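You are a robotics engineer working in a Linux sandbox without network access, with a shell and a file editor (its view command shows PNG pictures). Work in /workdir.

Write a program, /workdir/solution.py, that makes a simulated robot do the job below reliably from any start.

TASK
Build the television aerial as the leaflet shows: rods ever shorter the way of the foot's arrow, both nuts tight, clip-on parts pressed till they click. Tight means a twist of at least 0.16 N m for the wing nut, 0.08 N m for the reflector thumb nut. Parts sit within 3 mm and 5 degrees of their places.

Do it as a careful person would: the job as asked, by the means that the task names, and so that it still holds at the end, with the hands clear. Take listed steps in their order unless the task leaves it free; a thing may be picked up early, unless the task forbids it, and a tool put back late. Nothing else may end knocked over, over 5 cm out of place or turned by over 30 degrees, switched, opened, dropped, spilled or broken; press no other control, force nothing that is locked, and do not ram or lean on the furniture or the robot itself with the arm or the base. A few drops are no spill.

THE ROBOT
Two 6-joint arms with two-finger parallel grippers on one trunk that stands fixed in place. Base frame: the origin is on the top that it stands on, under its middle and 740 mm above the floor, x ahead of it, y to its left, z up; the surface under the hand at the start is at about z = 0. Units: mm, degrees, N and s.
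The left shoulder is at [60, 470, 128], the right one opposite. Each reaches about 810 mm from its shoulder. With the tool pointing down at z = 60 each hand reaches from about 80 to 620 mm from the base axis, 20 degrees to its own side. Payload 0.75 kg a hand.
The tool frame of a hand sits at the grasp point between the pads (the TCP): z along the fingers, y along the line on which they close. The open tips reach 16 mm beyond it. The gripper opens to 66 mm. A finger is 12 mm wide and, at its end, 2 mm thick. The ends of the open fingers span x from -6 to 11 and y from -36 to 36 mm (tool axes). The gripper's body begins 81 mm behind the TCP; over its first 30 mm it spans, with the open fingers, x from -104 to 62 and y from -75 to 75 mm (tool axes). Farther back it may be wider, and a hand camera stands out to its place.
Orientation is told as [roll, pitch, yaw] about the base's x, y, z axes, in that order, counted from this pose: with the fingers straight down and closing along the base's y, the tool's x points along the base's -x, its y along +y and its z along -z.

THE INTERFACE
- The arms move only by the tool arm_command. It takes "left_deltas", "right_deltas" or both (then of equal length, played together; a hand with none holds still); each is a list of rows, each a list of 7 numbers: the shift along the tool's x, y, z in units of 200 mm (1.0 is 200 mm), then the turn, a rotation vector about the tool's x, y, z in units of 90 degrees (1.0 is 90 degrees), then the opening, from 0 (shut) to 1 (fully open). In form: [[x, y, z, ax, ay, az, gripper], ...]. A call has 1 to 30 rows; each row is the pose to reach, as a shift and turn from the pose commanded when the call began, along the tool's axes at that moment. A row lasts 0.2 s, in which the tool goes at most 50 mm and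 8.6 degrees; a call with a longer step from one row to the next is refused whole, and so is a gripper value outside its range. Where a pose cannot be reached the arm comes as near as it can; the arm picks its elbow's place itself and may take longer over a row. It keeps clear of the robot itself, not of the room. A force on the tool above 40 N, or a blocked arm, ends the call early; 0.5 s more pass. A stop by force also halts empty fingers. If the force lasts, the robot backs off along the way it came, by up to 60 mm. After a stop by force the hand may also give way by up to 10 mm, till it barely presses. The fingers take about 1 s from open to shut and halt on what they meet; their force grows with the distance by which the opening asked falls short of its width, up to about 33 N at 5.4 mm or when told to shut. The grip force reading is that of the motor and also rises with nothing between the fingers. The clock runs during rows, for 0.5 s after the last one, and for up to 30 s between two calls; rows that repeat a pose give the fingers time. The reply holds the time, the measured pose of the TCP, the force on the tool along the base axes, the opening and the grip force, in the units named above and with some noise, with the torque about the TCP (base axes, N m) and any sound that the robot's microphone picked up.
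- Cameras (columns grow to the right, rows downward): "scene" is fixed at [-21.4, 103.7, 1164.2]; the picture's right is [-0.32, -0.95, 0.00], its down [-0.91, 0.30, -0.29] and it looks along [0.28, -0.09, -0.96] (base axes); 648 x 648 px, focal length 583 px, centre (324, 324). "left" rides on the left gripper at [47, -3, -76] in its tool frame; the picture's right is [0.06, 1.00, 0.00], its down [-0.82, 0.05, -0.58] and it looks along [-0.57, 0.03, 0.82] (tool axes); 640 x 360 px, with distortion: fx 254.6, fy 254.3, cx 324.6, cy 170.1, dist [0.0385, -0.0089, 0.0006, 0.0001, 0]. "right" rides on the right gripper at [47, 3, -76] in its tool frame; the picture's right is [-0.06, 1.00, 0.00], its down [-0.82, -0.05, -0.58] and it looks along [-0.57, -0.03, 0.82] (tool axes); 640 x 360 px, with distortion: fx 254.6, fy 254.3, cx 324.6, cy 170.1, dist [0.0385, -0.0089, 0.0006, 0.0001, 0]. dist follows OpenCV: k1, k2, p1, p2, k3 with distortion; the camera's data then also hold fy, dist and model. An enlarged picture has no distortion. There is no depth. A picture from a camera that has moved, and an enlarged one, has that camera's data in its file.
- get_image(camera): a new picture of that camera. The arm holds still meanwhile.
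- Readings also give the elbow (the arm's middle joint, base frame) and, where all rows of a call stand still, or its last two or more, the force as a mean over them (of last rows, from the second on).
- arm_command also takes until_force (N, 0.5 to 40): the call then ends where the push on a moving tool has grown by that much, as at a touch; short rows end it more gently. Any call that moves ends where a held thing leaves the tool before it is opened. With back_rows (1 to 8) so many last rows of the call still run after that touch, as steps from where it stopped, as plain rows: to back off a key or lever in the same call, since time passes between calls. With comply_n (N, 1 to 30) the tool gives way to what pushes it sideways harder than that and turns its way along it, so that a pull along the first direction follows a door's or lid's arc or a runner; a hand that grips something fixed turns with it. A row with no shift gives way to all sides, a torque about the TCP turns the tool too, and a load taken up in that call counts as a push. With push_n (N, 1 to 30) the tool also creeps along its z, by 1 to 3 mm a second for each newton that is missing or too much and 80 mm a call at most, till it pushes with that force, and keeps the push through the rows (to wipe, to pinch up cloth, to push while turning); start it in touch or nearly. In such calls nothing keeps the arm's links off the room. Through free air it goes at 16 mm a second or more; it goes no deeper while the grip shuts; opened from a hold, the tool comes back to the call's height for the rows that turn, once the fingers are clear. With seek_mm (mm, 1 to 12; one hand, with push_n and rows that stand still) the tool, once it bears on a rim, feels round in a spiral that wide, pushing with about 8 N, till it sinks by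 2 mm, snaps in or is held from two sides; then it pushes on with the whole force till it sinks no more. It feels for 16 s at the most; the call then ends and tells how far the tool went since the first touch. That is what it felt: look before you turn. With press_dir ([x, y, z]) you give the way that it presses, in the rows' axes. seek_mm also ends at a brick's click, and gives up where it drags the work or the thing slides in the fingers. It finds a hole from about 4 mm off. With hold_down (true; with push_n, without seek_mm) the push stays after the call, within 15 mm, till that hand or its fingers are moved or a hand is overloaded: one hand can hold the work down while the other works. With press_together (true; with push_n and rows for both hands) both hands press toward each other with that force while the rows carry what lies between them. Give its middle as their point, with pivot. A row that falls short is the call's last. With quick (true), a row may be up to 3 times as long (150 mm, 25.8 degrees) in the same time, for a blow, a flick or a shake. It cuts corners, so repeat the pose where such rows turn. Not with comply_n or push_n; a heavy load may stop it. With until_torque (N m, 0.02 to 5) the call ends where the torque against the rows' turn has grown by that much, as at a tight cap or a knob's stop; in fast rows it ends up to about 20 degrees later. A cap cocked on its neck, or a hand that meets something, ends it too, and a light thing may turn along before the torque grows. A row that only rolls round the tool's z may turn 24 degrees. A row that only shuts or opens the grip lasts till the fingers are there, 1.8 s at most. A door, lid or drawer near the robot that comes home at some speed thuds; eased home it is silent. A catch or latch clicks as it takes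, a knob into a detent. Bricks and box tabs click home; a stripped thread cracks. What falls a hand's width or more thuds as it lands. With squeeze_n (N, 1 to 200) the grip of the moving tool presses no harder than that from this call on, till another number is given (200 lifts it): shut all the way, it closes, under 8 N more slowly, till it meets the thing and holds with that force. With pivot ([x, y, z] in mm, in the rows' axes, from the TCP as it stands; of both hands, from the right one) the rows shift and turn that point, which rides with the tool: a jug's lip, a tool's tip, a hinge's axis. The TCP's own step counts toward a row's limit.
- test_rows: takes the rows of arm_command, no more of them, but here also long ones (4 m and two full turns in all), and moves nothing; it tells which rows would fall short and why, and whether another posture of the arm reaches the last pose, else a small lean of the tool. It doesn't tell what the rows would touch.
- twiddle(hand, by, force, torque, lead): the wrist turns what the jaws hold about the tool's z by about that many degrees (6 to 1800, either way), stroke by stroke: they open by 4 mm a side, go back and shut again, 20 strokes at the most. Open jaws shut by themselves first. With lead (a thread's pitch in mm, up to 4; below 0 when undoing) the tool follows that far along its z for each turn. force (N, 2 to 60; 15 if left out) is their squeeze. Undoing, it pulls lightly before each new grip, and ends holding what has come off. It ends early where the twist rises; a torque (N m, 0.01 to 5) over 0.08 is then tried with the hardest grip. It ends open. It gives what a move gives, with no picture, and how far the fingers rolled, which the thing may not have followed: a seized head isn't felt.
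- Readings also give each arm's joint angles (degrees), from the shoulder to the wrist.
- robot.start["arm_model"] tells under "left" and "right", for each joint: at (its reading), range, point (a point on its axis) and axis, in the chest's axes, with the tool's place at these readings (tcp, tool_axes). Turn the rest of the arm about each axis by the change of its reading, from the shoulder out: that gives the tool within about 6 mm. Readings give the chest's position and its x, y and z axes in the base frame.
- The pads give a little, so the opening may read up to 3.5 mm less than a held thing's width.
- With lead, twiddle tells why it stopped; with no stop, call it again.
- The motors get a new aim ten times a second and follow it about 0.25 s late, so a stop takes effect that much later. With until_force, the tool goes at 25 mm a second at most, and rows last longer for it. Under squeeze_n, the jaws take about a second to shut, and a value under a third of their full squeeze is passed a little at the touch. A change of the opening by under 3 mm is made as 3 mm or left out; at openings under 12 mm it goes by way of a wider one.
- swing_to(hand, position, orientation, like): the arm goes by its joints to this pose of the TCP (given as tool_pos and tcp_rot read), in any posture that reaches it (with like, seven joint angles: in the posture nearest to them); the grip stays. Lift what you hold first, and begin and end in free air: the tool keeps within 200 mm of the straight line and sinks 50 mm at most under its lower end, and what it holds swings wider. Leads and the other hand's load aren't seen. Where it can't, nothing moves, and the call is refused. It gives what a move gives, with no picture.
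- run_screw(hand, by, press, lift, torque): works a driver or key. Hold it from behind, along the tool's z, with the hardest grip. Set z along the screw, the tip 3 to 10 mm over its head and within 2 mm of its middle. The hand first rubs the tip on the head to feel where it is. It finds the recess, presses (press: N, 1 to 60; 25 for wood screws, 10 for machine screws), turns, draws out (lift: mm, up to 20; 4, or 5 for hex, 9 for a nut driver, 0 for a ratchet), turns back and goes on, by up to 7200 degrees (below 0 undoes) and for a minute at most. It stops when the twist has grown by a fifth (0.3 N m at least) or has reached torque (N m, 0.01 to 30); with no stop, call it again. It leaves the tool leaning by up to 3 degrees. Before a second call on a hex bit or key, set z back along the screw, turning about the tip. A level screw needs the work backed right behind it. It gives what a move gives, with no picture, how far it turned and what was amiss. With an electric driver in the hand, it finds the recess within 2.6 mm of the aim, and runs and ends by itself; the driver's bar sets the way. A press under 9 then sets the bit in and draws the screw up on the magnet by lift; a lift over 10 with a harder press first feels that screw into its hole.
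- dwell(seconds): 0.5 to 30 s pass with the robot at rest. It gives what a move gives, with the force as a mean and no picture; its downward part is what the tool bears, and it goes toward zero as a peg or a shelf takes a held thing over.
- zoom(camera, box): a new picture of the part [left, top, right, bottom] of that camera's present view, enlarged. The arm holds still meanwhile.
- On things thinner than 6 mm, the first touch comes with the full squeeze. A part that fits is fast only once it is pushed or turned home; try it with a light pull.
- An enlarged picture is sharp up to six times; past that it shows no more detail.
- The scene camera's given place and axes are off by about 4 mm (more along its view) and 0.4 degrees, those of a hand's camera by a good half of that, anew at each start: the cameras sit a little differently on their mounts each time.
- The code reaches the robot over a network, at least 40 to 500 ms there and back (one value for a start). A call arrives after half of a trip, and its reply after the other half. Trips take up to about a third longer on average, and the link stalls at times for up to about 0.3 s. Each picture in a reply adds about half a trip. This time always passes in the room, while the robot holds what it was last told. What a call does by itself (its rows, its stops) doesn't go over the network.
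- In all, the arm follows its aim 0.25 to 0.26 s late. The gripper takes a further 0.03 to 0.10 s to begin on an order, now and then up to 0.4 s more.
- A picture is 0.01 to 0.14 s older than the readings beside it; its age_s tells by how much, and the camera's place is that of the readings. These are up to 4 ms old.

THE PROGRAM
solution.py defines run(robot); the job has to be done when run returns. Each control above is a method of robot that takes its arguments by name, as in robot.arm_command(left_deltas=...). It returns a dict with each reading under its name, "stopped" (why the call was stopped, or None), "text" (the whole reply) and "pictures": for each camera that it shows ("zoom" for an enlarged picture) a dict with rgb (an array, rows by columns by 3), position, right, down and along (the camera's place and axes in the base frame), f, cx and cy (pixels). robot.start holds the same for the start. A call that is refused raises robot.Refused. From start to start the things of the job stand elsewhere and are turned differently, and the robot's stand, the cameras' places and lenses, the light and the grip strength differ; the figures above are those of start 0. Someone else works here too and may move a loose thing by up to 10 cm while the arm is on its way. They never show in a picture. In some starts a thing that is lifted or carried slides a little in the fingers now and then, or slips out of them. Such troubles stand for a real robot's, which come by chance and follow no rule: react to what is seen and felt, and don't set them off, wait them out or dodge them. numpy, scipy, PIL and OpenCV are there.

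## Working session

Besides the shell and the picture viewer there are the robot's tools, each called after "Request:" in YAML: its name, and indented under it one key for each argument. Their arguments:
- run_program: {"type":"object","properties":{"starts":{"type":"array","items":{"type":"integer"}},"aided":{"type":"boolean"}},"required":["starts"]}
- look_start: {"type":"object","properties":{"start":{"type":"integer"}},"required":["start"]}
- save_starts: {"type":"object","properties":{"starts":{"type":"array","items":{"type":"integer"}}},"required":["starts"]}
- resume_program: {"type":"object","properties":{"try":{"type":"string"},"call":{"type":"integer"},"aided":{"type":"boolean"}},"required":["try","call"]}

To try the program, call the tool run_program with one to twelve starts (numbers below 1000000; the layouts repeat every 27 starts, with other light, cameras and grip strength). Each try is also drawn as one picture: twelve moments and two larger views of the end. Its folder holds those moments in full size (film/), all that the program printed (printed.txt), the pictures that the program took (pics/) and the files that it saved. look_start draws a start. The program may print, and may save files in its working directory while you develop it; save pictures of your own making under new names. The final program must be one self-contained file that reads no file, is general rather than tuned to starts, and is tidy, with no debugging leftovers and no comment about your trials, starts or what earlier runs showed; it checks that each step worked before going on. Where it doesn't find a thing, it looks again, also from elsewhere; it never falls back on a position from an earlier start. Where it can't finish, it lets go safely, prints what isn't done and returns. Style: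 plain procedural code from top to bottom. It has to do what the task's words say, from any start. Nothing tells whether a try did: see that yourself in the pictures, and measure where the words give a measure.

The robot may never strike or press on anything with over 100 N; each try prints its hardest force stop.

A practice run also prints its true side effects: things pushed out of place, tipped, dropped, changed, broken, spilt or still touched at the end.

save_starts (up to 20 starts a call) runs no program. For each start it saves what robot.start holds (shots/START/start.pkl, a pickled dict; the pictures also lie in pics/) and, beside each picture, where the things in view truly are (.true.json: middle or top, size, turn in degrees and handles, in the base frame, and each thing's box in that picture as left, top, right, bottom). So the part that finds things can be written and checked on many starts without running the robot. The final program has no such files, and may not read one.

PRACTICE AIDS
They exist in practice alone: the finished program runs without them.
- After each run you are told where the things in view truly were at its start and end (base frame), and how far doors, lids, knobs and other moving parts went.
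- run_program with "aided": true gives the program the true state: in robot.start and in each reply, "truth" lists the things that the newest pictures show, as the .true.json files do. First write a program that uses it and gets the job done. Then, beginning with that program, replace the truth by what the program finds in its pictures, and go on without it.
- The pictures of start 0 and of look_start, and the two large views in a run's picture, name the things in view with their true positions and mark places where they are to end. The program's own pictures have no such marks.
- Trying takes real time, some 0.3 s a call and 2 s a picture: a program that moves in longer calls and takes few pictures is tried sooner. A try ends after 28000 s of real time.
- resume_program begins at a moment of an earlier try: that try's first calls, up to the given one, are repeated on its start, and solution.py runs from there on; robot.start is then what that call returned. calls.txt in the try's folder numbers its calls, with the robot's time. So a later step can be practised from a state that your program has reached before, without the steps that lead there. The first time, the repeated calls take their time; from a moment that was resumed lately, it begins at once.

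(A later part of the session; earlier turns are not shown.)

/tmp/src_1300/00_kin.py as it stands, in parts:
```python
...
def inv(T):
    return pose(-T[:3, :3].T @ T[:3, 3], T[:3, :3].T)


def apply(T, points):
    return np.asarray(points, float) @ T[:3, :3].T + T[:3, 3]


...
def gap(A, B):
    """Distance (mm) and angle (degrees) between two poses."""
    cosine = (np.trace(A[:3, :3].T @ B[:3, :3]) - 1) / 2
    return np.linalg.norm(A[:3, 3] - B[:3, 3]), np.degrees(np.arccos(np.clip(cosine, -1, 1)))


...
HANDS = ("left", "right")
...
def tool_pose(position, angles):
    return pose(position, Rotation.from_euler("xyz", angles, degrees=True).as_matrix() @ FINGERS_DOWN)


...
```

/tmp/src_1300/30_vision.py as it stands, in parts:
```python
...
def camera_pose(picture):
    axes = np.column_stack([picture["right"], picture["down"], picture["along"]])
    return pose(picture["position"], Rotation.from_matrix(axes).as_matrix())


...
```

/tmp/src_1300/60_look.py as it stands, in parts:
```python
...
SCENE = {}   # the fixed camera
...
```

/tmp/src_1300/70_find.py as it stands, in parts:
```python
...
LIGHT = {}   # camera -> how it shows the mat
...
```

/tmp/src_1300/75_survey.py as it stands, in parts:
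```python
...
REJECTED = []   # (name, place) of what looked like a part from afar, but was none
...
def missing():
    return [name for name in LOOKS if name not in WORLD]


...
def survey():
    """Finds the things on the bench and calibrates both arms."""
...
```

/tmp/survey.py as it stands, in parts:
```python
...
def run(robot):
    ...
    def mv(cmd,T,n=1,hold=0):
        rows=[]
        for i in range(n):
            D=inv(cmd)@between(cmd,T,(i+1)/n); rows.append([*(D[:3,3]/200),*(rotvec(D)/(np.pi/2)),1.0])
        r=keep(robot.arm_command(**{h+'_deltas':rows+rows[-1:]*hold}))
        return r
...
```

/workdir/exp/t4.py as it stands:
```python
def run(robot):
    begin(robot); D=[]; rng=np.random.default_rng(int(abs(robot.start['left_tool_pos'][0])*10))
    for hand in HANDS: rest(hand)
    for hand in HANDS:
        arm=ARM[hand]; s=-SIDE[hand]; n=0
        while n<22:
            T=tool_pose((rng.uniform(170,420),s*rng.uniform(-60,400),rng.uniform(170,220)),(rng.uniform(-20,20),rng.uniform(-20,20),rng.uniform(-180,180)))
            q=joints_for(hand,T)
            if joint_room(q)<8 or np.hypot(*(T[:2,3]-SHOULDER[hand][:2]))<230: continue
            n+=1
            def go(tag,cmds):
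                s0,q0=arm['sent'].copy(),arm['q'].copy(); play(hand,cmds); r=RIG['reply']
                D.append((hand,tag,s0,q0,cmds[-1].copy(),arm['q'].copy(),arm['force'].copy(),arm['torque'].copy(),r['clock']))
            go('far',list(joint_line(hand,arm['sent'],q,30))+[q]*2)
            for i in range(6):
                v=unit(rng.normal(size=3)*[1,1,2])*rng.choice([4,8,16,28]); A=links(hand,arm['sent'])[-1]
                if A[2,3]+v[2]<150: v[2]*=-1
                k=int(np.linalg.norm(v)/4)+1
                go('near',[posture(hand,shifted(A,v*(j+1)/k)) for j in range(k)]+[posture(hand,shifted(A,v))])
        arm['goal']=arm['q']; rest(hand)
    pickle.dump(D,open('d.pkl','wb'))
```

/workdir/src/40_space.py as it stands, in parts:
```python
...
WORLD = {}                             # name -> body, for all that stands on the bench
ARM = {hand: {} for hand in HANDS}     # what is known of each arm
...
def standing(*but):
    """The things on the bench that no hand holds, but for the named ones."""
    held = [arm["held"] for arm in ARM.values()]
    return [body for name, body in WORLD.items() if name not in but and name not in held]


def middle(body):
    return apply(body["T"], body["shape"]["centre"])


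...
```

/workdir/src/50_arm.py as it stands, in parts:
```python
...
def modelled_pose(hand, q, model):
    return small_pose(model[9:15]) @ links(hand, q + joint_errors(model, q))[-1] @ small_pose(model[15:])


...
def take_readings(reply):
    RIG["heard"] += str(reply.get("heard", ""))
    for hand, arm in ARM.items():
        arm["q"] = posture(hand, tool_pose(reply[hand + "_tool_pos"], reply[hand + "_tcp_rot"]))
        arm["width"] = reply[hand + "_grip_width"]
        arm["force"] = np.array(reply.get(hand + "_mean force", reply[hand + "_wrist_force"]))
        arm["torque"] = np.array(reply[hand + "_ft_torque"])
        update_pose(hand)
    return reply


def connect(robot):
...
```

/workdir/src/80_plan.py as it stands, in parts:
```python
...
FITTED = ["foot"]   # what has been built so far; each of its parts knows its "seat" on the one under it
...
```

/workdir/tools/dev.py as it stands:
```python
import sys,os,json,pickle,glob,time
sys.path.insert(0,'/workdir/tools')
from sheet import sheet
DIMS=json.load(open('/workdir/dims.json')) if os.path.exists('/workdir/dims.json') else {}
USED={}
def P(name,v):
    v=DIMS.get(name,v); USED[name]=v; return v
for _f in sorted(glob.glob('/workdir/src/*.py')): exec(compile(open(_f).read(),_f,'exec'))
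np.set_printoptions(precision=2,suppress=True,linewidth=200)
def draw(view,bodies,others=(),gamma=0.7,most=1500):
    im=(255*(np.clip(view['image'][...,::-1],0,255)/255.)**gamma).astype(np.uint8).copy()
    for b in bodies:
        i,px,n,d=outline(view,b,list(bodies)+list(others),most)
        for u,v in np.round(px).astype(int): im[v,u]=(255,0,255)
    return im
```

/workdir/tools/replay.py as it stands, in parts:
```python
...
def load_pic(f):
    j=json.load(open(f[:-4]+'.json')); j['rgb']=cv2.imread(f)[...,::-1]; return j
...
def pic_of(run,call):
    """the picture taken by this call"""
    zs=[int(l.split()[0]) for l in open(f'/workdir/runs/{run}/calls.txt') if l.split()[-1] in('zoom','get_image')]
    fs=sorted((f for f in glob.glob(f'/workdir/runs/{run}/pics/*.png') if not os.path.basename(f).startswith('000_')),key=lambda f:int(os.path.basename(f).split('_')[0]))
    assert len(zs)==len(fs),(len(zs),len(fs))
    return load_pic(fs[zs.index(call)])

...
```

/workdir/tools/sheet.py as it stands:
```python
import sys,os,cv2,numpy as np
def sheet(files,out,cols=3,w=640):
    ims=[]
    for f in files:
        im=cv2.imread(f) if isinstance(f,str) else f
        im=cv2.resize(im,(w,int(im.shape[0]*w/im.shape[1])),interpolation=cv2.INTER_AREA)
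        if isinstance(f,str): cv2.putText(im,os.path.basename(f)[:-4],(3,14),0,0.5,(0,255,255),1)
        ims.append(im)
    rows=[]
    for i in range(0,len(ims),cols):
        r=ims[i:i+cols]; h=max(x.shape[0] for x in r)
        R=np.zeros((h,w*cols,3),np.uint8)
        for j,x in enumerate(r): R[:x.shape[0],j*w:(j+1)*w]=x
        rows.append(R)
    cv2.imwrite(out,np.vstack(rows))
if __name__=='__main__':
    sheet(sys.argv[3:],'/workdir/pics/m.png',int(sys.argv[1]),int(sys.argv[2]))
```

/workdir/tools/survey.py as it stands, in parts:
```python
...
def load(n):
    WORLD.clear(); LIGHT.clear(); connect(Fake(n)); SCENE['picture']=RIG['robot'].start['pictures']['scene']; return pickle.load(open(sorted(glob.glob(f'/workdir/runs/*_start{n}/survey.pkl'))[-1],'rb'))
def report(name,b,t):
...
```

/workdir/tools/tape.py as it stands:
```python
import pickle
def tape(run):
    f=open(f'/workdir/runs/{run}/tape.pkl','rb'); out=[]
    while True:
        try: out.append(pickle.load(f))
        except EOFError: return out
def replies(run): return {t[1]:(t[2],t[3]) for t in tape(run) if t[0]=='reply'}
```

View /workdir/pics/m.png

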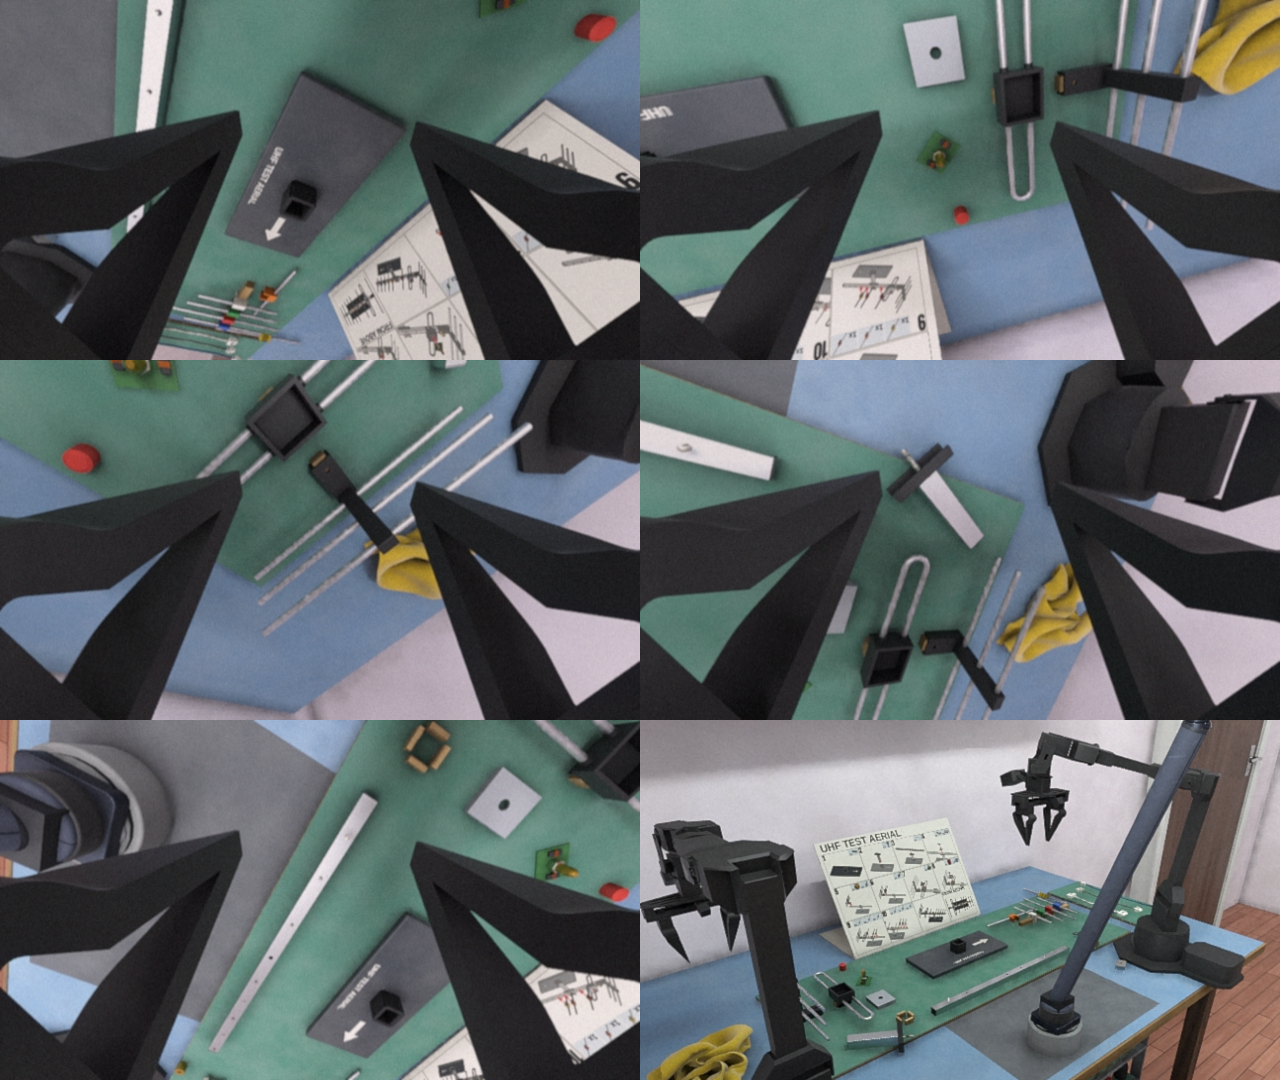

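```bash
cd /workdir; cat runs/046_start59/pics/000_scene.json; echo; cat runs/046_start63/pics/000_scene.json; echo; ls runs/046_start59 | grep -v jpg; ls runs/046_start59/pics | sort -n | head -20; ls shots | wc -l; ls tools; cat tools/mock.py | head -80
```

```text
{"position": [-473.2, 629.7, 607.3], "right": [-0.6434, -0.7655, 0.0], "down": [-0.3454, 0.2903, -0.8925], "along": [0.6832, -0.5742, -0.4511], "f": 514.3, "cx": 324.0, "cy": 324.0, "age_s": 0.09}
{"position": [51.8, -161.8, 1183.9], "right": [0.2135, -0.9769, 0.0], "down": [-0.9505, -0.2078, -0.231], "along": [0.2257, 0.0493, -0.973], "f": 645.7, "cx": 324.0, "cy": 324.0, "age_s": 0.025}
calls.txt
ck_balun.pkl
ck_boom.pkl
ck_clamp.pkl
ck_dipole.pkl
ck_end.pkl
ck_fail1.pkl
ck_fail2.pkl
ck_fail3.pkl
ck_fail4.pkl
ck_fail5.pkl
ck_fail6.pkl
ck_fail7.pkl
ck_fail8.pkl
ck_fail9.pkl
ck_mast.pkl
ck_reflector.pkl
ck_survey.pkl
ck_thumb_nut.pkl
ck_wing_nut.pkl
film
film.png
log.txt
pics
printed.txt
solution.py
tape.pkl
000_left.json
000_left.png
000_right.json
000_right.png
000_scene.json
000_scene.png
006_zoom.json
006_zoom.png
007_zoom.json
007_zoom.png
008_zoom.json
008_zoom.png
009_zoom.json
009_zoom.png
010_zoom.json
010_zoom.png
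015_zoom.json
015_zoom.png
016_zoom.json
016_zoom.png
20
ba.py
build.py
dev.py
drift.py
ds.py
ds2.py
ds3.py
ed.py
fit005.py
lg.sh
mk.sh
mock.py
ortho.py
replay.py
sheet.py
start1.py
stats.py
survey.py
t_.py
tape.py
wing.py
"""mock.py N[:seed] ...: kinematic run of the whole job on a surveyed world (seed: scatter some parts)"""
import sys, os, glob, json, pickle, time
os.environ["OMP_NUM_THREADS"]="1"
DIMS=json.load(open('/workdir/dims.json'))
def P(n,v): return DIMS.get(n,v)
os.makedirs('/tmp/mock',exist_ok=True); os.chdir('/tmp/mock')
for f in sorted(glob.glob('/workdir/src/*.py')): exec(compile(open(f).read(),f,'exec'))
class Fake:
    Refused=KeyError
    def __init__(s): s.start=pickle.load(open('/workdir/shots/1/start.pkl','rb'))
HITS={}
def play(hand, commands, **o):
    a=ARM[hand]; who=sys._getframe(2).f_code.co_name; DEV['n']+=1+len(commands)//30
    if who in('follow','swivel'):
        qs=sys._getframe(2).f_locals['postures']; path=[a['q']]
        for q in qs: path+=list(joint_line(hand,path[-1],q,12))
        top=[f.name for f in __import__('traceback').extract_stack()]
        for q in path[1::1 if who=='follow' else 3]:
            mine=arm_at(hand,q); things={n:b for n,b in WORLD.items() if n!=a['held']}
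            things.update({f'fix{i}':b for i,b in enumerate(fixtures()) if b['shape'] is not ARM_BASE}); things.update({f'other{i}':b for i,b in enumerate(others_arm(hand))})
            close=a['among'] and ('turn_nut' in top or 'lower_into_place' in top or 'put_down' in top or 'pick_up' in top or 'press_home' in top)
            if clearance(mine[:5] if close else mine,list(things.values()),0)<-1.5:
                for n,b in things.items():
                    c=clearance(mine[:5] if close else mine,[b],0)
                    if c<-1.7 and not('turn_nut' in top and 'nut' in n) and not('press_home' in top and n==FITTED[-1]):
                        k=(hand,a['held'],n,[t for t in top if t in('pick_up','put_down','let_go','station','face','turn_nut','lower_into_place','watch','rest','press_home')][-1:][0]); HITS[k]=min(HITS.get(k,0),round(float(c),1))
        a['q']=a['goal']
    a['sent']=commands[-1]
    a['width']=a['opening'] or (14 if 'turn_nut' in [f.name for f in __import__('traceback').extract_stack()] else a['hold']['width']-1.5)
    update_pose(hand)
    if who=='press' and 'snap' not in RIG['heard']: RIG['heard']+='snap'
    if who=='swivel': a['torque']=-a['T'][:3,2]*(0.5 if seat_height(FITTED[-1])<0.01 and a['opening']==0 else 0)
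def observe(views,loose=None,search=0):
    for b in WORLD.values(): b.update(matched=1,seen=0,support=1)
    return 1
def hand_view(camera,aim=None,size=None): DEV['n']+=1; return dict(camera=camera)
def recognise(views,name,spots,known,reach=10,also=()): return dict(score=1,T=also[0],colour=1,shown=1,support=1)
def best_twin(views,body,known): return body['T']
def guard_allows(hand,T,back): return clearance(finger_bodies(T,30)+[body_at(T,PALM)],robot_stands(),15)>=15
def regain_command(hand): ARM[hand]['known']=True
def take_stock():
    for h in HANDS: rest(h)
def best_start(name,views,starts,mm,degrees): WORLD[name]['T']=WORLD[STEPS[name][0]]['T']@WORLD[name]['seat']
def survey():
    for h in HANDS: ARM[h].update(q=REST.copy(),goal=REST.copy(),sent=command_for(h,REST)); update_pose(h)
_o,_r=observe,recognise
exec(compile(open('/workdir/exp/harness.py').read(),'harness','exec'))
observe,recognise=_o,_r
def checkpoint(l): pass
def keep(x): pass
SCENE["T"]=np.eye(4)
def offset(name,turn): return _offset(name,turn)
settle=_settle
def scatter(seed):
    dice=np.random.default_rng(seed); by=WORLD['board']['T'][1,3]
    for name in dice.choice(list(STEPS),4,replace=False):
        rests=[r for r,_ in LOOKS[name][2]]; 
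        for _ in range(300):
            R=rot(EZ,dice.uniform(0,360))@(rests[0] if dice.random()<.6 or name=='reflector' else rests[dice.integers(len(rests))])
            at=np.array([dice.uniform(130,490),dice.uniform(-480,480)+by-30,0]) if dice.random()<.5 else middle(WORLD[name])+dice.uniform(-100,100,3)*[1,1,0]
            T=pose(at-R@SHAPES[name]['centre'],R); T[2,3]+=support_height(at[None])[0]-lowest(body_at(T,SHAPES[name]))
            if clearance([body_at(shifted(T,.8*EZ),SHAPES[name])],standing(name)+fixtures(),1)>0 and clearance([body_at(T,SHAPES[name])],standing(name,'board','tray')+fixtures(),3)>2.9 and at[0]<505:
                WORLD[name]['T']=T; log('scattered',name,middle(WORLD[name]),R[2]); break
def load_world(n):
    WORLD.clear(); FITTED[:]=['foot']; HITS.clear(); connect(Fake())
    for v in SHUNNED.values(): v.clear()
    cks=sorted(f for f in glob.glob('/workdir/runs/0*/ck_survey.pkl') if int(f.split('start')[1].split('/')[0])%27==n and int(f.split('/')[-2][:3])>=22)
    if cks:
        d=pickle.load(open(cks[-1],'rb')); W={k:v['T'] for k,v in d['world'].items()}; A={h:{k:d['arm'][h][k] for k in('model','mount')} for h in HANDS}
    else: W,A,_,_=pickle.load(open(f'/workdir/worlds/world{n}.pkl','rb'))
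    for k,T in W.items(): WORLD[k]=body_at(T,SHAPES[k])
    for h in HANDS: ARM[h].update(A[h])
    for k in STEPS:
        if k in WORLD and k in ('cap','thumb nut','wing nut','clamp','lid','balun'): WORLD[k]['T']=laid_down(WORLD[k]['T'],SHAPES[k],middle(WORLD[k])+EZ)
if __name__=='__main__':
  for arg in sys.argv[1:]:
    n,*seed=map(int,arg.split(':')); LOG=open(f'log{arg}.txt','w',buffering=1); DEV.clear(); DEV.update(n=0,most=3); t=time.time()
    print('---',arg,flush=True); load_world(n)
    if seed and seed[0]: scatter(seed[0])
    elif seed: WORLD['boom']['T']=WORLD['boom']['T']@pose(-7.5*EZ,rot(EX,180))@pose(7.5*EZ)
```

```bash
cd /workdir; python - <<'E'
import json,glob
seen={}
for f in sorted(glob.glob('runs/*/pics/000_scene.json')+glob.glob('shots/*/pics/000_scene.json')):
    k=int(f.split('start')[1].split('/')[0]) if 'start' in f else int(f.split('/')[1])
    j=json.load(open(f)); seen.setdefault(k,(j['position'],j['along'],j['f']))
for k in sorted(seen): print(k,k%27,*seen[k])
E
```

```text
0 0 [-21.4, 103.7, 1164.2] [0.2778, -0.0934, -0.9561] 582.9
1 1 [-271.6, 38.8, 1396.3] [0.4101, -0.0206, -0.9118] 890.2
2 2 [6.1, 161.8, 1089.1] [0.2125, -0.1869, -0.9591] 523.1
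3 3 [-0.8, 233.7, 1110.1] [0.2293, -0.2128, -0.9498] 543.6
4 4 [-17.7, 73.2, 1100.9] [0.2737, -0.071, -0.9592] 577.1
5 5 [-248.5, 102.7, 1452.5] [0.3574, -0.14, -0.9234] 848.1
6 6 [82.2, 68.3, 1107.1] [0.134, -0.1371, -0.9814] 576.7
7 7 [-24.1, -87.7, 1093.1] [0.2583, 0.0041, -0.9661] 660.8
8 8 [-5.0, 19.7, 1122.6] [0.2338, -0.0814, -0.9689] 530.9
9 9 [-524.7, -1090.8, 1410.9] [0.4696, 0.5131, -0.7185] 890.2
10 10 [-31.3, -206.1, 1103.6] [0.2654, 0.1143, -0.9573] 585.7
11 11 [-47.7, -73.6, 1214.6] [0.2374, 0.0394, -0.9706] 459.4
12 12 [38.3, 38.5, 1103.3] [0.2099, -0.0631, -0.9757] 565.1
13 13 [-271.0, 146.3, 1412.7] [0.3968, -0.0687, -0.9153] 724.4
14 14 [-246.0, -1034.9, 936.3] [0.4036, 0.6636, -0.6298] 890.2
15 15 [6.7, 160.3, 1125.4] [0.2066, -0.1953, -0.9587] 530.1
16 16 [-144.1, 642.0, 1247.3] [0.3591, -0.4349, -0.8258] 858.3
17 17 [-6.5, 193.2, 1119.1] [0.257, -0.1618, -0.9528] 597.4
18 18 [-75.8, -59.1, 1090.0] [0.32, -0.1017, -0.9419] 531.6
19 19 [67.1, 59.8, 1178.1] [0.1737, -0.0801, -0.9815] 535.1
27 0 [-120.7, 249.6, 1116.1] [0.364, -0.176, -0.9146] 667.1
28 1 [-281.1, 124.1, 1388.0] [0.3976, -0.0724, -0.9147] 890.2
29 2 [-1.0, 37.9, 1102.2] [0.2385, -0.0691, -0.9687] 558.3
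30 3 [-120.2, 613.3, 880.9] [0.3782, -0.5461, -0.7475] 566.9
31 4 [-93.6, 367.9, 1395.1] [0.2895, -0.2149, -0.9327] 837.2
32 5 [-91.9, 42.3, 1142.9] [0.3208, -0.1383, -0.937] 624.3
33 6 [-32.6, 114.6, 1069.2] [0.2519, -0.1906, -0.9488] 567.1
34 7 [-106.2, -450.9, 1380.0] [0.2705, 0.227, -0.9356] 876.4
35 8 [12.7, 39.3, 1126.5] [0.1974, -0.1017, -0.975] 531.6
36 9 [-50.3, 107.8, 1144.4] [0.3041, -0.1523, -0.9404] 685.2
37 10 [-222.1, -264.5, 1406.3] [0.3306, 0.1604, -0.9301] 730.3
38 11 [-81.2, 151.8, 1175.1] [0.3496, -0.1927, -0.9169] 468.3
39 12 [62.9, 92.3, 1105.8] [0.1942, -0.1345, -0.9717] 531.3
40 13 [51.5, 34.9, 1156.1] [0.1967, 0.0137, -0.9804] 484.4
41 14 [-1.3, -5.3, 1096.1] [0.2303, -0.116, -0.9662] 544.6
42 15 [49.9, 63.7, 1146.8] [0.1552, -0.1007, -0.9827] 527.1
43 16 [-26.6, 659.7, 810.2] [0.3254, -0.6206, -0.7135] 517.2
44 17 [57.8, 71.0, 1145.4] [0.1816, -0.0081, -0.9833] 634.0
45 18 [66.9, 83.3, 1113.6] [0.1338, -0.1793, -0.9747] 556.7
46 19 [-240.2, 88.9, 1463.1] [0.3263, -0.0708, -0.9426] 755.5
54 0 [-163.7, 32.4, 1123.0] [0.3297, 0.0142, -0.944] 650.1
58 4 [-261.2, 58.2, 1384.6] [0.3841, -0.0373, -0.9225] 877.8
59 5 [-473.2, 629.7, 607.3] [0.6832, -0.5742, -0.4511] 514.3
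60 6 [34.7, 3.5, 1157.8] [0.2043, 0.0047, -0.9789] 524.5
63 9 [51.8, -161.8, 1183.9] [0.2257, 0.0493, -0.973] 645.7
67 13 [21.0, 31.0, 1149.1] [0.2214, 0.0013, -0.9752] 502.7
71 17 [-2.5, 162.5, 1124.6] [0.2609, -0.1367, -0.9556] 606.9
98 17 [-86.2, 141.1, 1101.1] [0.3424, -0.1076, -0.9334] 623.5
```

View /workdir/runs/046_start59/pics/000_scene.png

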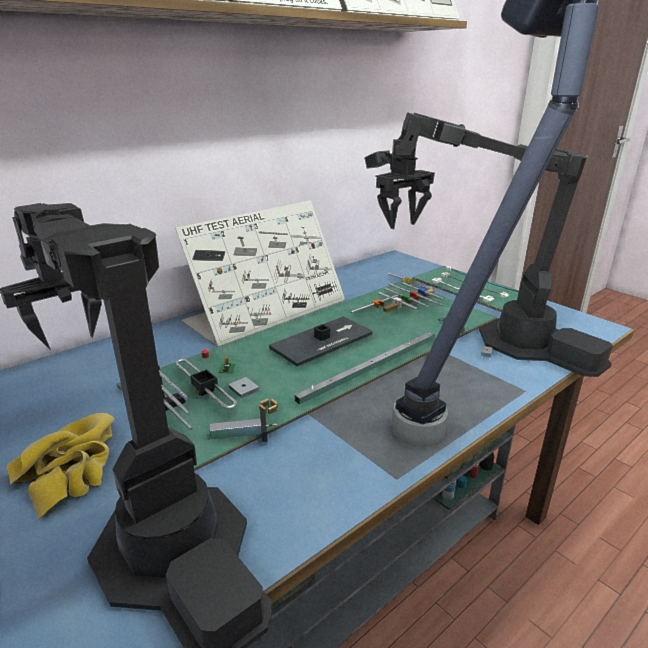

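```bash
cd /workdir; cat tools/survey.py | head -60; cat > tools/resurvey.py <<'E'
"""resurvey.py RUN...: replays the survey on the recorded pictures"""
import os; os.environ["OMP_NUM_THREADS"]="1"
import sys; sys.path.insert(0,'/workdir/tools')
from replay import *
import dev
class Tape:
    Refused=KeyError
    def __init__(s,run):
        s.run=run; s.r=replies(run); s.n=0
        first=s.r[min(k for k in s.r if s.r[k][1] and 'left_tool_pos' in s.r[k][1])][1]
        s.start=dict(first,pictures={c:load_pic(f'/workdir/runs/{run}/pics/000_{c}.png') for c in('scene','left','right')})
        zs=[int(l.split()[0]) for l in open(f'/workdir/runs/{run}/calls.txt') if l.split()[-1] in('zoom','get_image')]
        fs=sorted((f for f in glob.glob(f'/workdir/runs/{run}/pics/*.png') if not os.path.basename(f).startswith('000_')),key=lambda f:int(os.path.basename(f).split('_')[0]))
        s.pics=dict(zip(zs,fs))
    def to_picture(s):
        while s.r[s.n+1][0]!='zoom':
            s.n+=1
            if s.r[s.n][1] and 'left_tool_pos' in s.r[s.n][1]: take_readings(s.r[s.n][1])
    def zoom(s,camera,box):
        s.to_picture(); s.n+=1; return {'pictures':{'zoom':dict(load_pic(s.pics[s.n]),call=s.n)}}
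_make_view=dev.make_view
dev.make_view=lambda p,c: dict(_make_view(p,c),call=p.get('call'))
KEPT={}
_complete=dev.complete
def complete_(views,*a): KEPT['views']=views; return _complete(views,*a)
dev.complete=complete_
def resurvey(run):
    t=Tape(run); WORLD.clear(); LIGHT.clear(); REJECTED.clear(); FITTED[:]=['foot']
    connect(t)
    ck=pickle.load(open(f'/workdir/runs/{run}/ck_survey.pkl','rb'))
    for h in HANDS:
        p=t.start['pictures'][h]
    nominal={h:NOMINAL[h] for h in HANDS}
    for h in HANDS: ARM[h]['mount']=NOMINAL[h].copy()
    dev.rest=lambda hand: t.to_picture()
    def look(hand,aim,*a,**k):
        n=t.n
        while t.r[n+1][0]!='zoom': n+=1
        moved=[k for k in range(t.n+1,n+1) if t.r[k][0]=='arm_command']
        if not moved: return False
        t.to_picture(); ARM[hand]['width']=66; return True
    dev.go_and_look=look
    survey()
    return t,ck
s0=pickle.load(open('/workdir/shots/1/start.pkl','rb'))
NOMINAL={h:inv(tool_pose(s0[h+'_tool_pos'],s0[h+'_tcp_rot']))@camera_pose(s0['pictures'][h]) for h in HANDS}
def residuals(h):
    a=ARM[h]; return np.array([gap(inv(c['T'])@modelled_pose(h,c['q'],a['model'])@a['mount'],np.eye(4)) for c in a['samples']])
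def later_errors(run,h):
    """how far the model is from the camera poses measured later in the run"""
    out=[]; obs=[t for t in tape(run) if t[0]=='observe']
    for t,u in zip(obs,obs[1:]):
        if any(c['hand']==h for _,c in t[2]):
            q=[c['q'] for _,c in t[2] if c['hand']==h][0]; a=u[5]['arm'][h]
            if np.abs(a['trim']-np.eye(4)).max()>1e-6 and np.abs(a['q']-q).max()<15:
                out.append(gap(a['trim']@modelled_pose(h,q,a['model']),modelled_pose(h,q,ARM[h]['model'])))
    return np.array(out)
def pictures(path='/workdir/pics/m.png',hand='left'):
    ims=[cv2.resize(draw(v,list(WORLD.values())),(640,360)) for v in KEPT['views'] if v['camera'].get('hand')==hand and 'area' not in v]
    ims+=[ims[0]*0]*(len(ims)%2); cv2.imwrite(path,np.vstack([np.hstack(ims[i:i+2]) for i in range(0,len(ims),2)]))
if __name__=='__main__':
    for run in sys.argv[1:]:
        t0=time.time()
        try: t,ck=resurvey(run)
        except Trouble as e: print(run,'TROUBLE',e); continue
        far={n:round(float(np.linalg.norm(middle(b)-apply(ck['world'][n]['T'],b['shape']['centre']))),0) for n,b in WORLD.items() if n in ck['world']}
        print(run,'missing',missing(),'differs',{n:d for n,d in far.items() if d>5},'%.0fs'%(time.time()-t0))
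        for h in HANDS:
            e=later_errors(run,h); print('   ',h,'res',residuals(h).round(1).T.tolist(),'later p50/90',np.percentile(e,[50,90],axis=0).T.round(1).tolist() if len(e) else '','tool',ARM[h]['model'][15:18].round(1),flush=True)
E
python tools/resurvey.py 046_start59 046_start63
```

```text
from dev import *
import dev
NAMES={'aerial boom':'boom','boom clamp':'clamp','reflector grid':'reflector','balun board':'balun','aerial mast':'mast','wing nut':'wing nut','reflector thumb nut':'thumb nut','dipole loop':'dipole','grey dipole lid':'lid','red dust cap':'cap',**{c+' aerial rod':c for c in RODS}}
def truth(n):
    return {NAMES.get(t['name'],t['name']):t for c in('left','right','scene') for t in json.load(open(f'/workdir/shots/{n%27}/pics/000_{c}.true.json'))['things']}
class Fake:
    def __init__(s,n): s.start=pickle.load(open(f'/workdir/shots/{n}/start.pkl','rb'))
def unslim(s,hand=None):
    for h in HANDS: ARM[h].update(q=s['arms'][h]['q'],width=s['arms'][h]['width']); update_pose(h)
    cam=SCENE if hand is None else hand_camera(hand)
    v=dict(camera=cam,f=s['f'],centre=s['centre'],image=np.float32(s['image']),size=np.array(s['image'].shape[1::-1]),faint=s['faint'])
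    if hand is None: SCENE['T']=s['T'].copy(); v['blind']=arm_bodies('left')+arm_bodies('right')+robot_stands()
    else: v['blind']=blind_spots(cam)
    return v
def load(n):
    WORLD.clear(); LIGHT.clear(); connect(Fake(n)); SCENE['picture']=RIG['robot'].start['pictures']['scene']; return pickle.load(open(sorted(glob.glob(f'/workdir/runs/*_start{n}/survey.pkl'))[-1],'rb'))
def report(name,b,t):
    if t is None: return f'{name:10s} no truth'
    R=b['T'][:3,:3]; tilt=np.degrees(np.arccos(np.clip(R[2,2],-1,1))); yaw=np.degrees(np.arctan2(R[1,0],R[0,0]))
    return f"{name:10s} d={middle(b)-t['centre']} tilt {tilt:.0f}/{t['tilt']} yaw {yaw:.0f}/{t['yaw']:.0f}"
def board_y(n):
    t=truth(n); return round((t['dipole']['centre'][1]-350)/100)*100+30
def gauge(n): return pose((340,board_y(n),0),rot(EZ,-90))@inv(WORLD['board']['T'])
def wrong(n,name,b,tol=4):
    t=truth(n).get(name)
    if t is None: return False
    T=gauge(n)@b['T']; tilt=np.degrees(np.arccos(np.clip(T[2,2],-1,1))); yaw=np.degrees(np.arctan2(T[1,0],T[0,0]))
    return np.linalg.norm(apply(T,b['shape']['centre'])-t['centre'])>tol or abs(tilt-t['tilt'])>12 or name in('boom','reflector') and abs((yaw-t['yaw']+180)%360-180)>10
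def tell(n,name,b): return report(name,dict(b,T=gauge(n)@b['T']),truth(n).get(name))+' | s%.2f e%.2f c%.2f sh%.2f'%tuple(b.get(k,0) for k in('score','edges','colour','shown'))
046_start59 TROUBLE the right camera does not see enough of the bench
046_start63 TROUBLE the right camera does not see enough of the bench
```

```bash
cd /workdir; sed -i 's/dev.rest=lambda hand: t.to_picture()/dev.rest=lambda hand: None/' tools/resurvey.py; (python tools/resurvey.py 046_start59 046_start63 044_start38 > /tmp/a.txt 2>&1 &  python tools/resurvey.py 044_start43 046_start41 046_start46 > /tmp/b.txt 2>&1; wait); cat /tmp/a.txt /tmp/b.txt
```

```text
046_start59 missing ['dipole', 'reflector', 'thumb nut'] differs {'cap': 6.0} 42s
    left res [[4.9, 6.3, 1.7, 1.3], [0.4, 1.2, 0.4, 0.4]] later p50/90 [[6.2, 10.6], [1.6, 2.1]] tool [7.  0.3 0.6]
    right res [[0.9, 3.2, 1.9, 1.2, 1.2], [0.2, 0.5, 0.4, 0.1, 0.4]] later p50/90 [[3.1, 7.9], [0.6, 0.8]] tool [ 0.5  0.6 -0.7]
046_start63 missing [] differs {} 23s
    left res [[0.6, 1.2, 0.2, 0.6, 1.1], [0.1, 0.3, 0.1, 0.1, 0.3]] later p50/90 [[1.2, 3.6], [0.3, 0.7]] tool [ 0.4  0.  -0.9]
    right res [[0.2, 0.2, 1.1, 0.9, 0.6], [0.1, 0.0, 0.3, 0.2, 0.1]] later p50/90 [[1.2, 2.2], [0.3, 0.6]] tool [ 0.3 -0.7 -0.1]
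044_start38 missing [] differs {} 28s
    left res [[0.7, 1.3, 1.4, 1.0, 17.7], [0.1, 0.2, 0.1, 0.2, 3.5]] later p50/90 [[3.3, 4.7], [0.5, 0.9]] tool [ 1.5 -1.9 -1.2]
    right res [[0.2, 0.6, 0.3, 0.7, 0.3], [0.1, 0.1, 0.1, 0.1, 0.1]] later p50/90 [[1.7, 2.7], [0.2, 0.5]] tool [ 0.2  0.1 -0.9]
044_start43 missing ['reflector', 'mast', 'wing nut', 'cap'] differs {} 35s
    left res [[1.0, 1.5, 5.3, 2.3], [0.2, 0.2, 0.9, 0.5]] later p50/90 [[2.6, 4.8], [0.3, 0.5]] tool [0.2 0.7 0.6]
    right res [[0.8, 1.0, 1.5, 0.9, 2.7], [0.2, 0.3, 0.2, 0.1, 0.5]] later p50/90 [[1.9, 3.1], [0.3, 0.6]] tool [ 0.8 -0.  -2.3]
046_start41 missing [] differs {} 24s
    left res [[0.2, 0.5, 0.5, 2.4, 0.5], [0.1, 0.2, 0.2, 0.6, 0.2]] later p50/90 [[1.1, 2.2], [0.2, 0.4]] tool [ 0.6  0.1 -0.1]
    right res [[0.3, 0.4, 1.4, 5.0, 1.0], [0.0, 0.2, 0.2, 1.2, 0.2]] later p50/90 [[1.6, 2.6], [0.3, 0.5]] tool [0.5 0.7 0. ]
046_start46 missing ['clamp'] differs {} 29s
    left res [[0.4, 0.9, 0.8, 0.6, 1.9], [0.0, 0.1, 0.2, 0.1, 0.2]] later p50/90 [[1.1, 2.1], [0.2, 0.4]] tool [ 0.7 -0.9 -0.5]
    right res [[1.7, 4.4, 0.7, 0.8, 1.3], [0.2, 1.0, 0.1, 0.2, 0.2]] later p50/90 [[2.1, 3.6], [0.4, 0.6]] tool [ 1.1 -0.3 -1.1]
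```

```bash
cd /workdir; cat > /tmp/s.py <<'E'
import sys; sys.path.insert(0,'tools')
from resurvey import *
_reg=dev.register
def reg(view,deg):
    T=view['camera']['T']; r=_reg(view,deg); b=standing()
    print('  register',view['call'],deg,r,np.round(gap(T,view['camera']['T']),1),{n:(b['seen'],round(b['matched'],2)) for n,b in WORLD.items() if b.get('seen')}); return r
dev.register=reg
_lf=dev.look_for
def lf(views,names):
    _lf(views,names); print('look_for ->',{n:round(b.get('score',0),2) for n,b in WORLD.items()})
dev.look_for=lf
_adj=dev.adjust_all
def adj(views):
    old={id(v):v['camera']['T'] for v in views}; _adj(views); print('adjust',[np.round(gap(old[id(v)],v['camera']['T']),1).tolist() for v in views if 'area' in v], {n:round(b['matched'],2) for n,b in WORLD.items()})
dev.adjust_all=adj
resurvey(sys.argv[1]); pictures(hand=sys.argv[2])
E
python /tmp/s.py 046_start59 left
```

```text
look_for -> {'board': 0, 'tray': 0, 'leaflet': 0, 'foot': np.float64(1.15), 'red': np.float64(0.98), 'orange': np.float64(0.93), 'yellow': np.float64(1.06), 'green': np.float64(0.97), 'blue': np.float64(1.02), 'white': np.float64(0.97), 'clamp': np.float64(1.26)}
  register 12 8 True [11.2  3.9] {'board': (72, np.float64(0.67)), 'tray': (39, np.float64(0.69)), 'leaflet': (80, np.float64(0.62)), 'foot': (80, np.float64(0.52)), 'red': (80, np.float64(0.75)), 'orange': (80, np.float64(0.6)), 'yellow': (80, np.float64(0.66)), 'green': (80, np.float64(0.46)), 'blue': (80, np.float64(0.6)), 'white': (80, np.float64(0.56))}
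  register 16 8 True [23.1  3.9] {'board': (80, np.float64(0.25)), 'leaflet': (80, np.float64(0.45)), 'foot': (60, np.float64(0.38))}
  register 20 2 False [9.8 6.2] {'board': (80, np.float64(0.42)), 'leaflet': (36, np.float64(0.17))}
  register 20 8 False [2.1 0.5] {'board': (80, np.float64(0.32)), 'leaflet': (22, np.float64(0.0))}
  register 24 2 True [3.9 2.8] {'board': (80, np.float64(0.64))}
  register 28 2 True [4.4 1.3] {'board': (80, np.float64(0.65)), 'leaflet': (43, np.float64(1.0)), 'foot': (80, np.float64(0.64)), 'orange': (59, np.float64(0.71))}
  register 34 8 True [14.4  4.1] {'board': (78, np.float64(0.4)), 'tray': (80, np.float64(0.78)), 'leaflet': (80, np.float64(0.41)), 'foot': (26, np.float64(0.08)), 'red': (80, np.float64(0.68)), 'orange': (80, np.float64(0.65)), 'yellow': (22, np.float64(0.45)), 'green': (80, np.float64(0.2)), 'blue': (80, np.float64(0.86)), 'white': (80, np.float64(0.72))}
  register 38 8 True [8.4 1.9] {'board': (80, np.float64(0.29)), 'tray': (80, np.float64(0.21)), 'leaflet': (35, np.float64(0.49)), 'red': (64, np.float64(0.3)), 'orange': (80, np.float64(0.44)), 'yellow': (80, np.float64(0.18)), 'green': (44, np.float64(0.48)), 'blue': (80, np.float64(0.45)), 'white': (80, np.float64(0.21))}
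  register 42 2 True [2.7 0.9] {'board': (60, np.float64(0.82)), 'leaflet': (80, np.float64(0.78)), 'foot': (80, np.float64(0.64)), 'orange': (80, np.float64(0.49)), 'green': (79, np.float64(0.06)), 'white': (80, np.float64(0.65))}
  register 46 2 True [4.9 0.6] {'board': (80, np.float64(0.78)), 'foot': (80, np.float64(0.7)), 'red': (80, np.float64(0.84)), 'orange': (50, np.float64(0.66)), 'green': (80, np.float64(0.14)), 'white': (80, np.float64(0.66)), 'clamp': (80, np.float64(0.85))}
  register 50 2 True [2.1 1.3] {'board': (80, np.float64(0.52)), 'leaflet': (20, np.float64(1.0)), 'foot': (80, np.float64(0.57))}
adjust [[16.3, 0.6], [5.5, 0.8], [3.7, 0.6], [6.7, 1.1], [6.4, 0.9], [7.2, 1.2], [4.6, 1.0], [4.8, 1.0], [3.7, 0.1], [2.9, 0.3]] {'board': np.float64(0.7), 'tray': np.float64(0.92), 'leaflet': np.float64(0.75), 'foot': np.float64(0.77), 'red': np.float64(0.92), 'orange': np.float64(0.77), 'yellow': np.float64(0.49), 'green': np.float64(0.3), 'blue': np.float64(0.89), 'white': np.float64(0.9), 'clamp': np.float64(0.92)}
look_for -> {'board': 0, 'tray': 0, 'leaflet': 0, 'foot': np.float64(1.15), 'red': np.float64(0.98), 'orange': np.float64(0.93), 'blue': np.float64(1.02), 'white': np.float64(0.97), 'clamp': np.float64(1.26), 'lid': np.float64(0.92), 'boom': np.float64(1.06), 'mast': np.float64(0.87), 'yellow': np.float64(1.14), 'green': np.float64(1.08), 'balun': np.float64(0.98), 'wing nut': np.float64(1.28), 'cap': np.float64(0.92)}
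adjust [[1.1, 0.1], [3.2, 0.3], [15.9, 2.9], [2.5, 0.7], [0.8, 0.3], [3.3, 0.2], [3.4, 0.1], [4.2, 0.2], [3.0, 0.2], [3.2, 0.3]] {'board': np.float64(0.72), 'tray': np.float64(0.94), 'leaflet': np.float64(0.82), 'foot': np.float64(0.77), 'red': np.float64(0.93), 'orange': np.float64(0.77), 'blue': np.float64(0.89), 'white': np.float64(0.9), 'clamp': np.float64(0.92), 'lid': np.float64(0.8), 'boom': np.float64(0.81), 'mast': np.float64(0.48), 'yellow': np.float64(0.86), 'green': np.float64(0.9), 'balun': np.float64(0.69), 'wing nut': np.float64(0.94), 'cap': np.float64(0.79)}
```

View /workdir/pics/m.png

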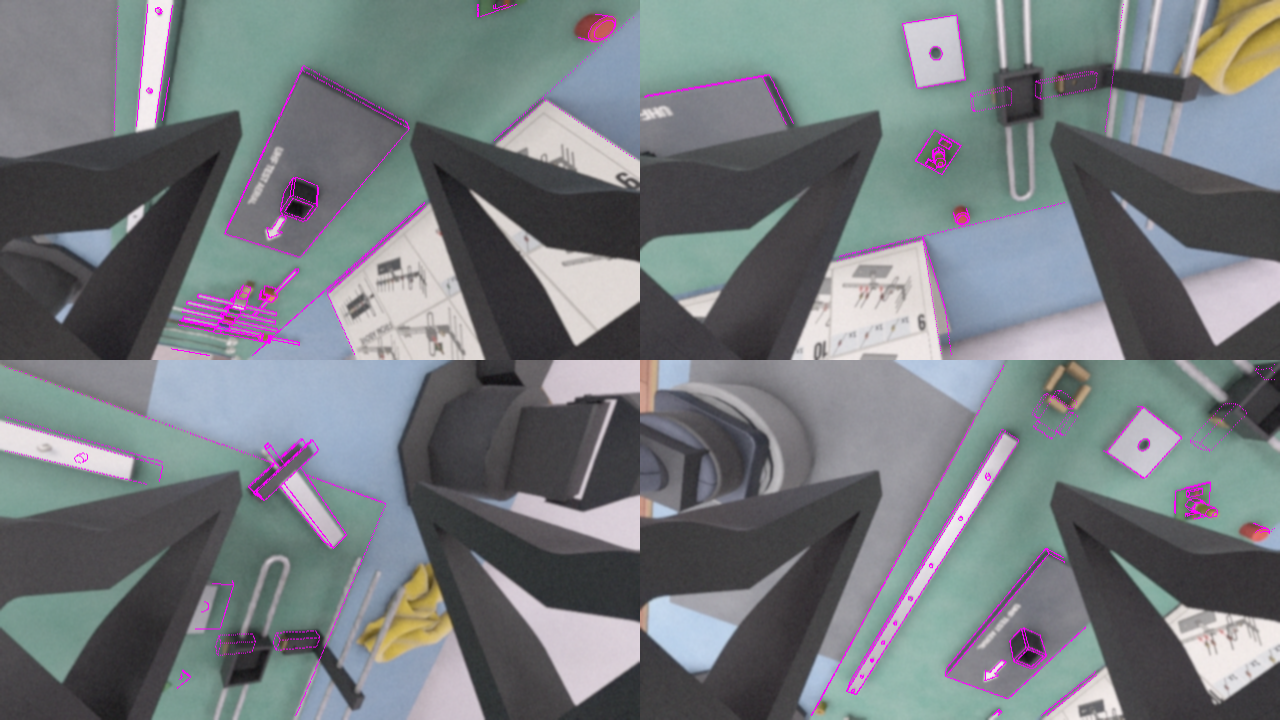

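```bash
cd /workdir; grep -n "board\|tray" src/20_parts.py src/40_space.py | cut -c1-260; cat > /tmp/s2.py <<'E'
import sys; sys.path.insert(0,'tools')
from resurvey import *
_lf=dev.look_for
def lf(views,names):
    im=draw(views[0],list(WORLD.values()),most=4000); cv2.imwrite('pics/m.png',im); print(im.shape,{n:(b['T'][:3,3],b['matched']) for n,b in WORLD.items()},SCENE['T'][:3,3]); sys.exit()
dev.look_for=lf
resurvey(sys.argv[1])
E
python /tmp/s2.py 046_start59
```

```text
src/20_parts.py:94:    board, nut, neck = P('bl_t', 1.6), P('bl_hex', 12.0), P('bl_neck', 27.0)
src/20_parts.py:96:    return [block(P('bl_x', 31.0), P('bl_y', 37.0), (0, board), "board"), prism(hexagon, 2, board, nut, "mixed"),
src/20_parts.py:98:        lambda s: [block(P('bl_cx', 12.0), sorted((s * P('bl_c0', 9.5), s * P('bl_c1', 15.0))), (board, P('bl_cz', 5.6)), "mixed")])
src/20_parts.py:123:def board_pieces():
src/20_parts.py:139:def tray_pieces():
src/20_parts.py:143:PIECES = {"board": board_pieces, "tray": tray_pieces, "leaflet": leaflet_pieces, "foot": foot_pieces, "mast": mast_pieces,
src/20_parts.py:147:SHAPES = {name: make_shape(pieces(), 2.0 if name in ("board", "tray", "leaflet") else 0.7) for name, pieces in PIECES.items()}
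src/40_space.py:33:    return robot_stands() + ([body_at(WORLD["board"]["T"], WALLS)] if "board" in WORLD else [])
(1155, 1788, 3) {'board': (array([341.9 , -89.27,   0.  ]), np.float64(0.7455621301775148)), 'tray': (array([ 337.6 , -639.95,    0.  ]), np.float64(0.8445945945945946)), 'leaflet': (array([522.22, -78.86,  -0.  ]), np.float64(0.6337209302325582))} [-474.57  630.15  605.96]
```

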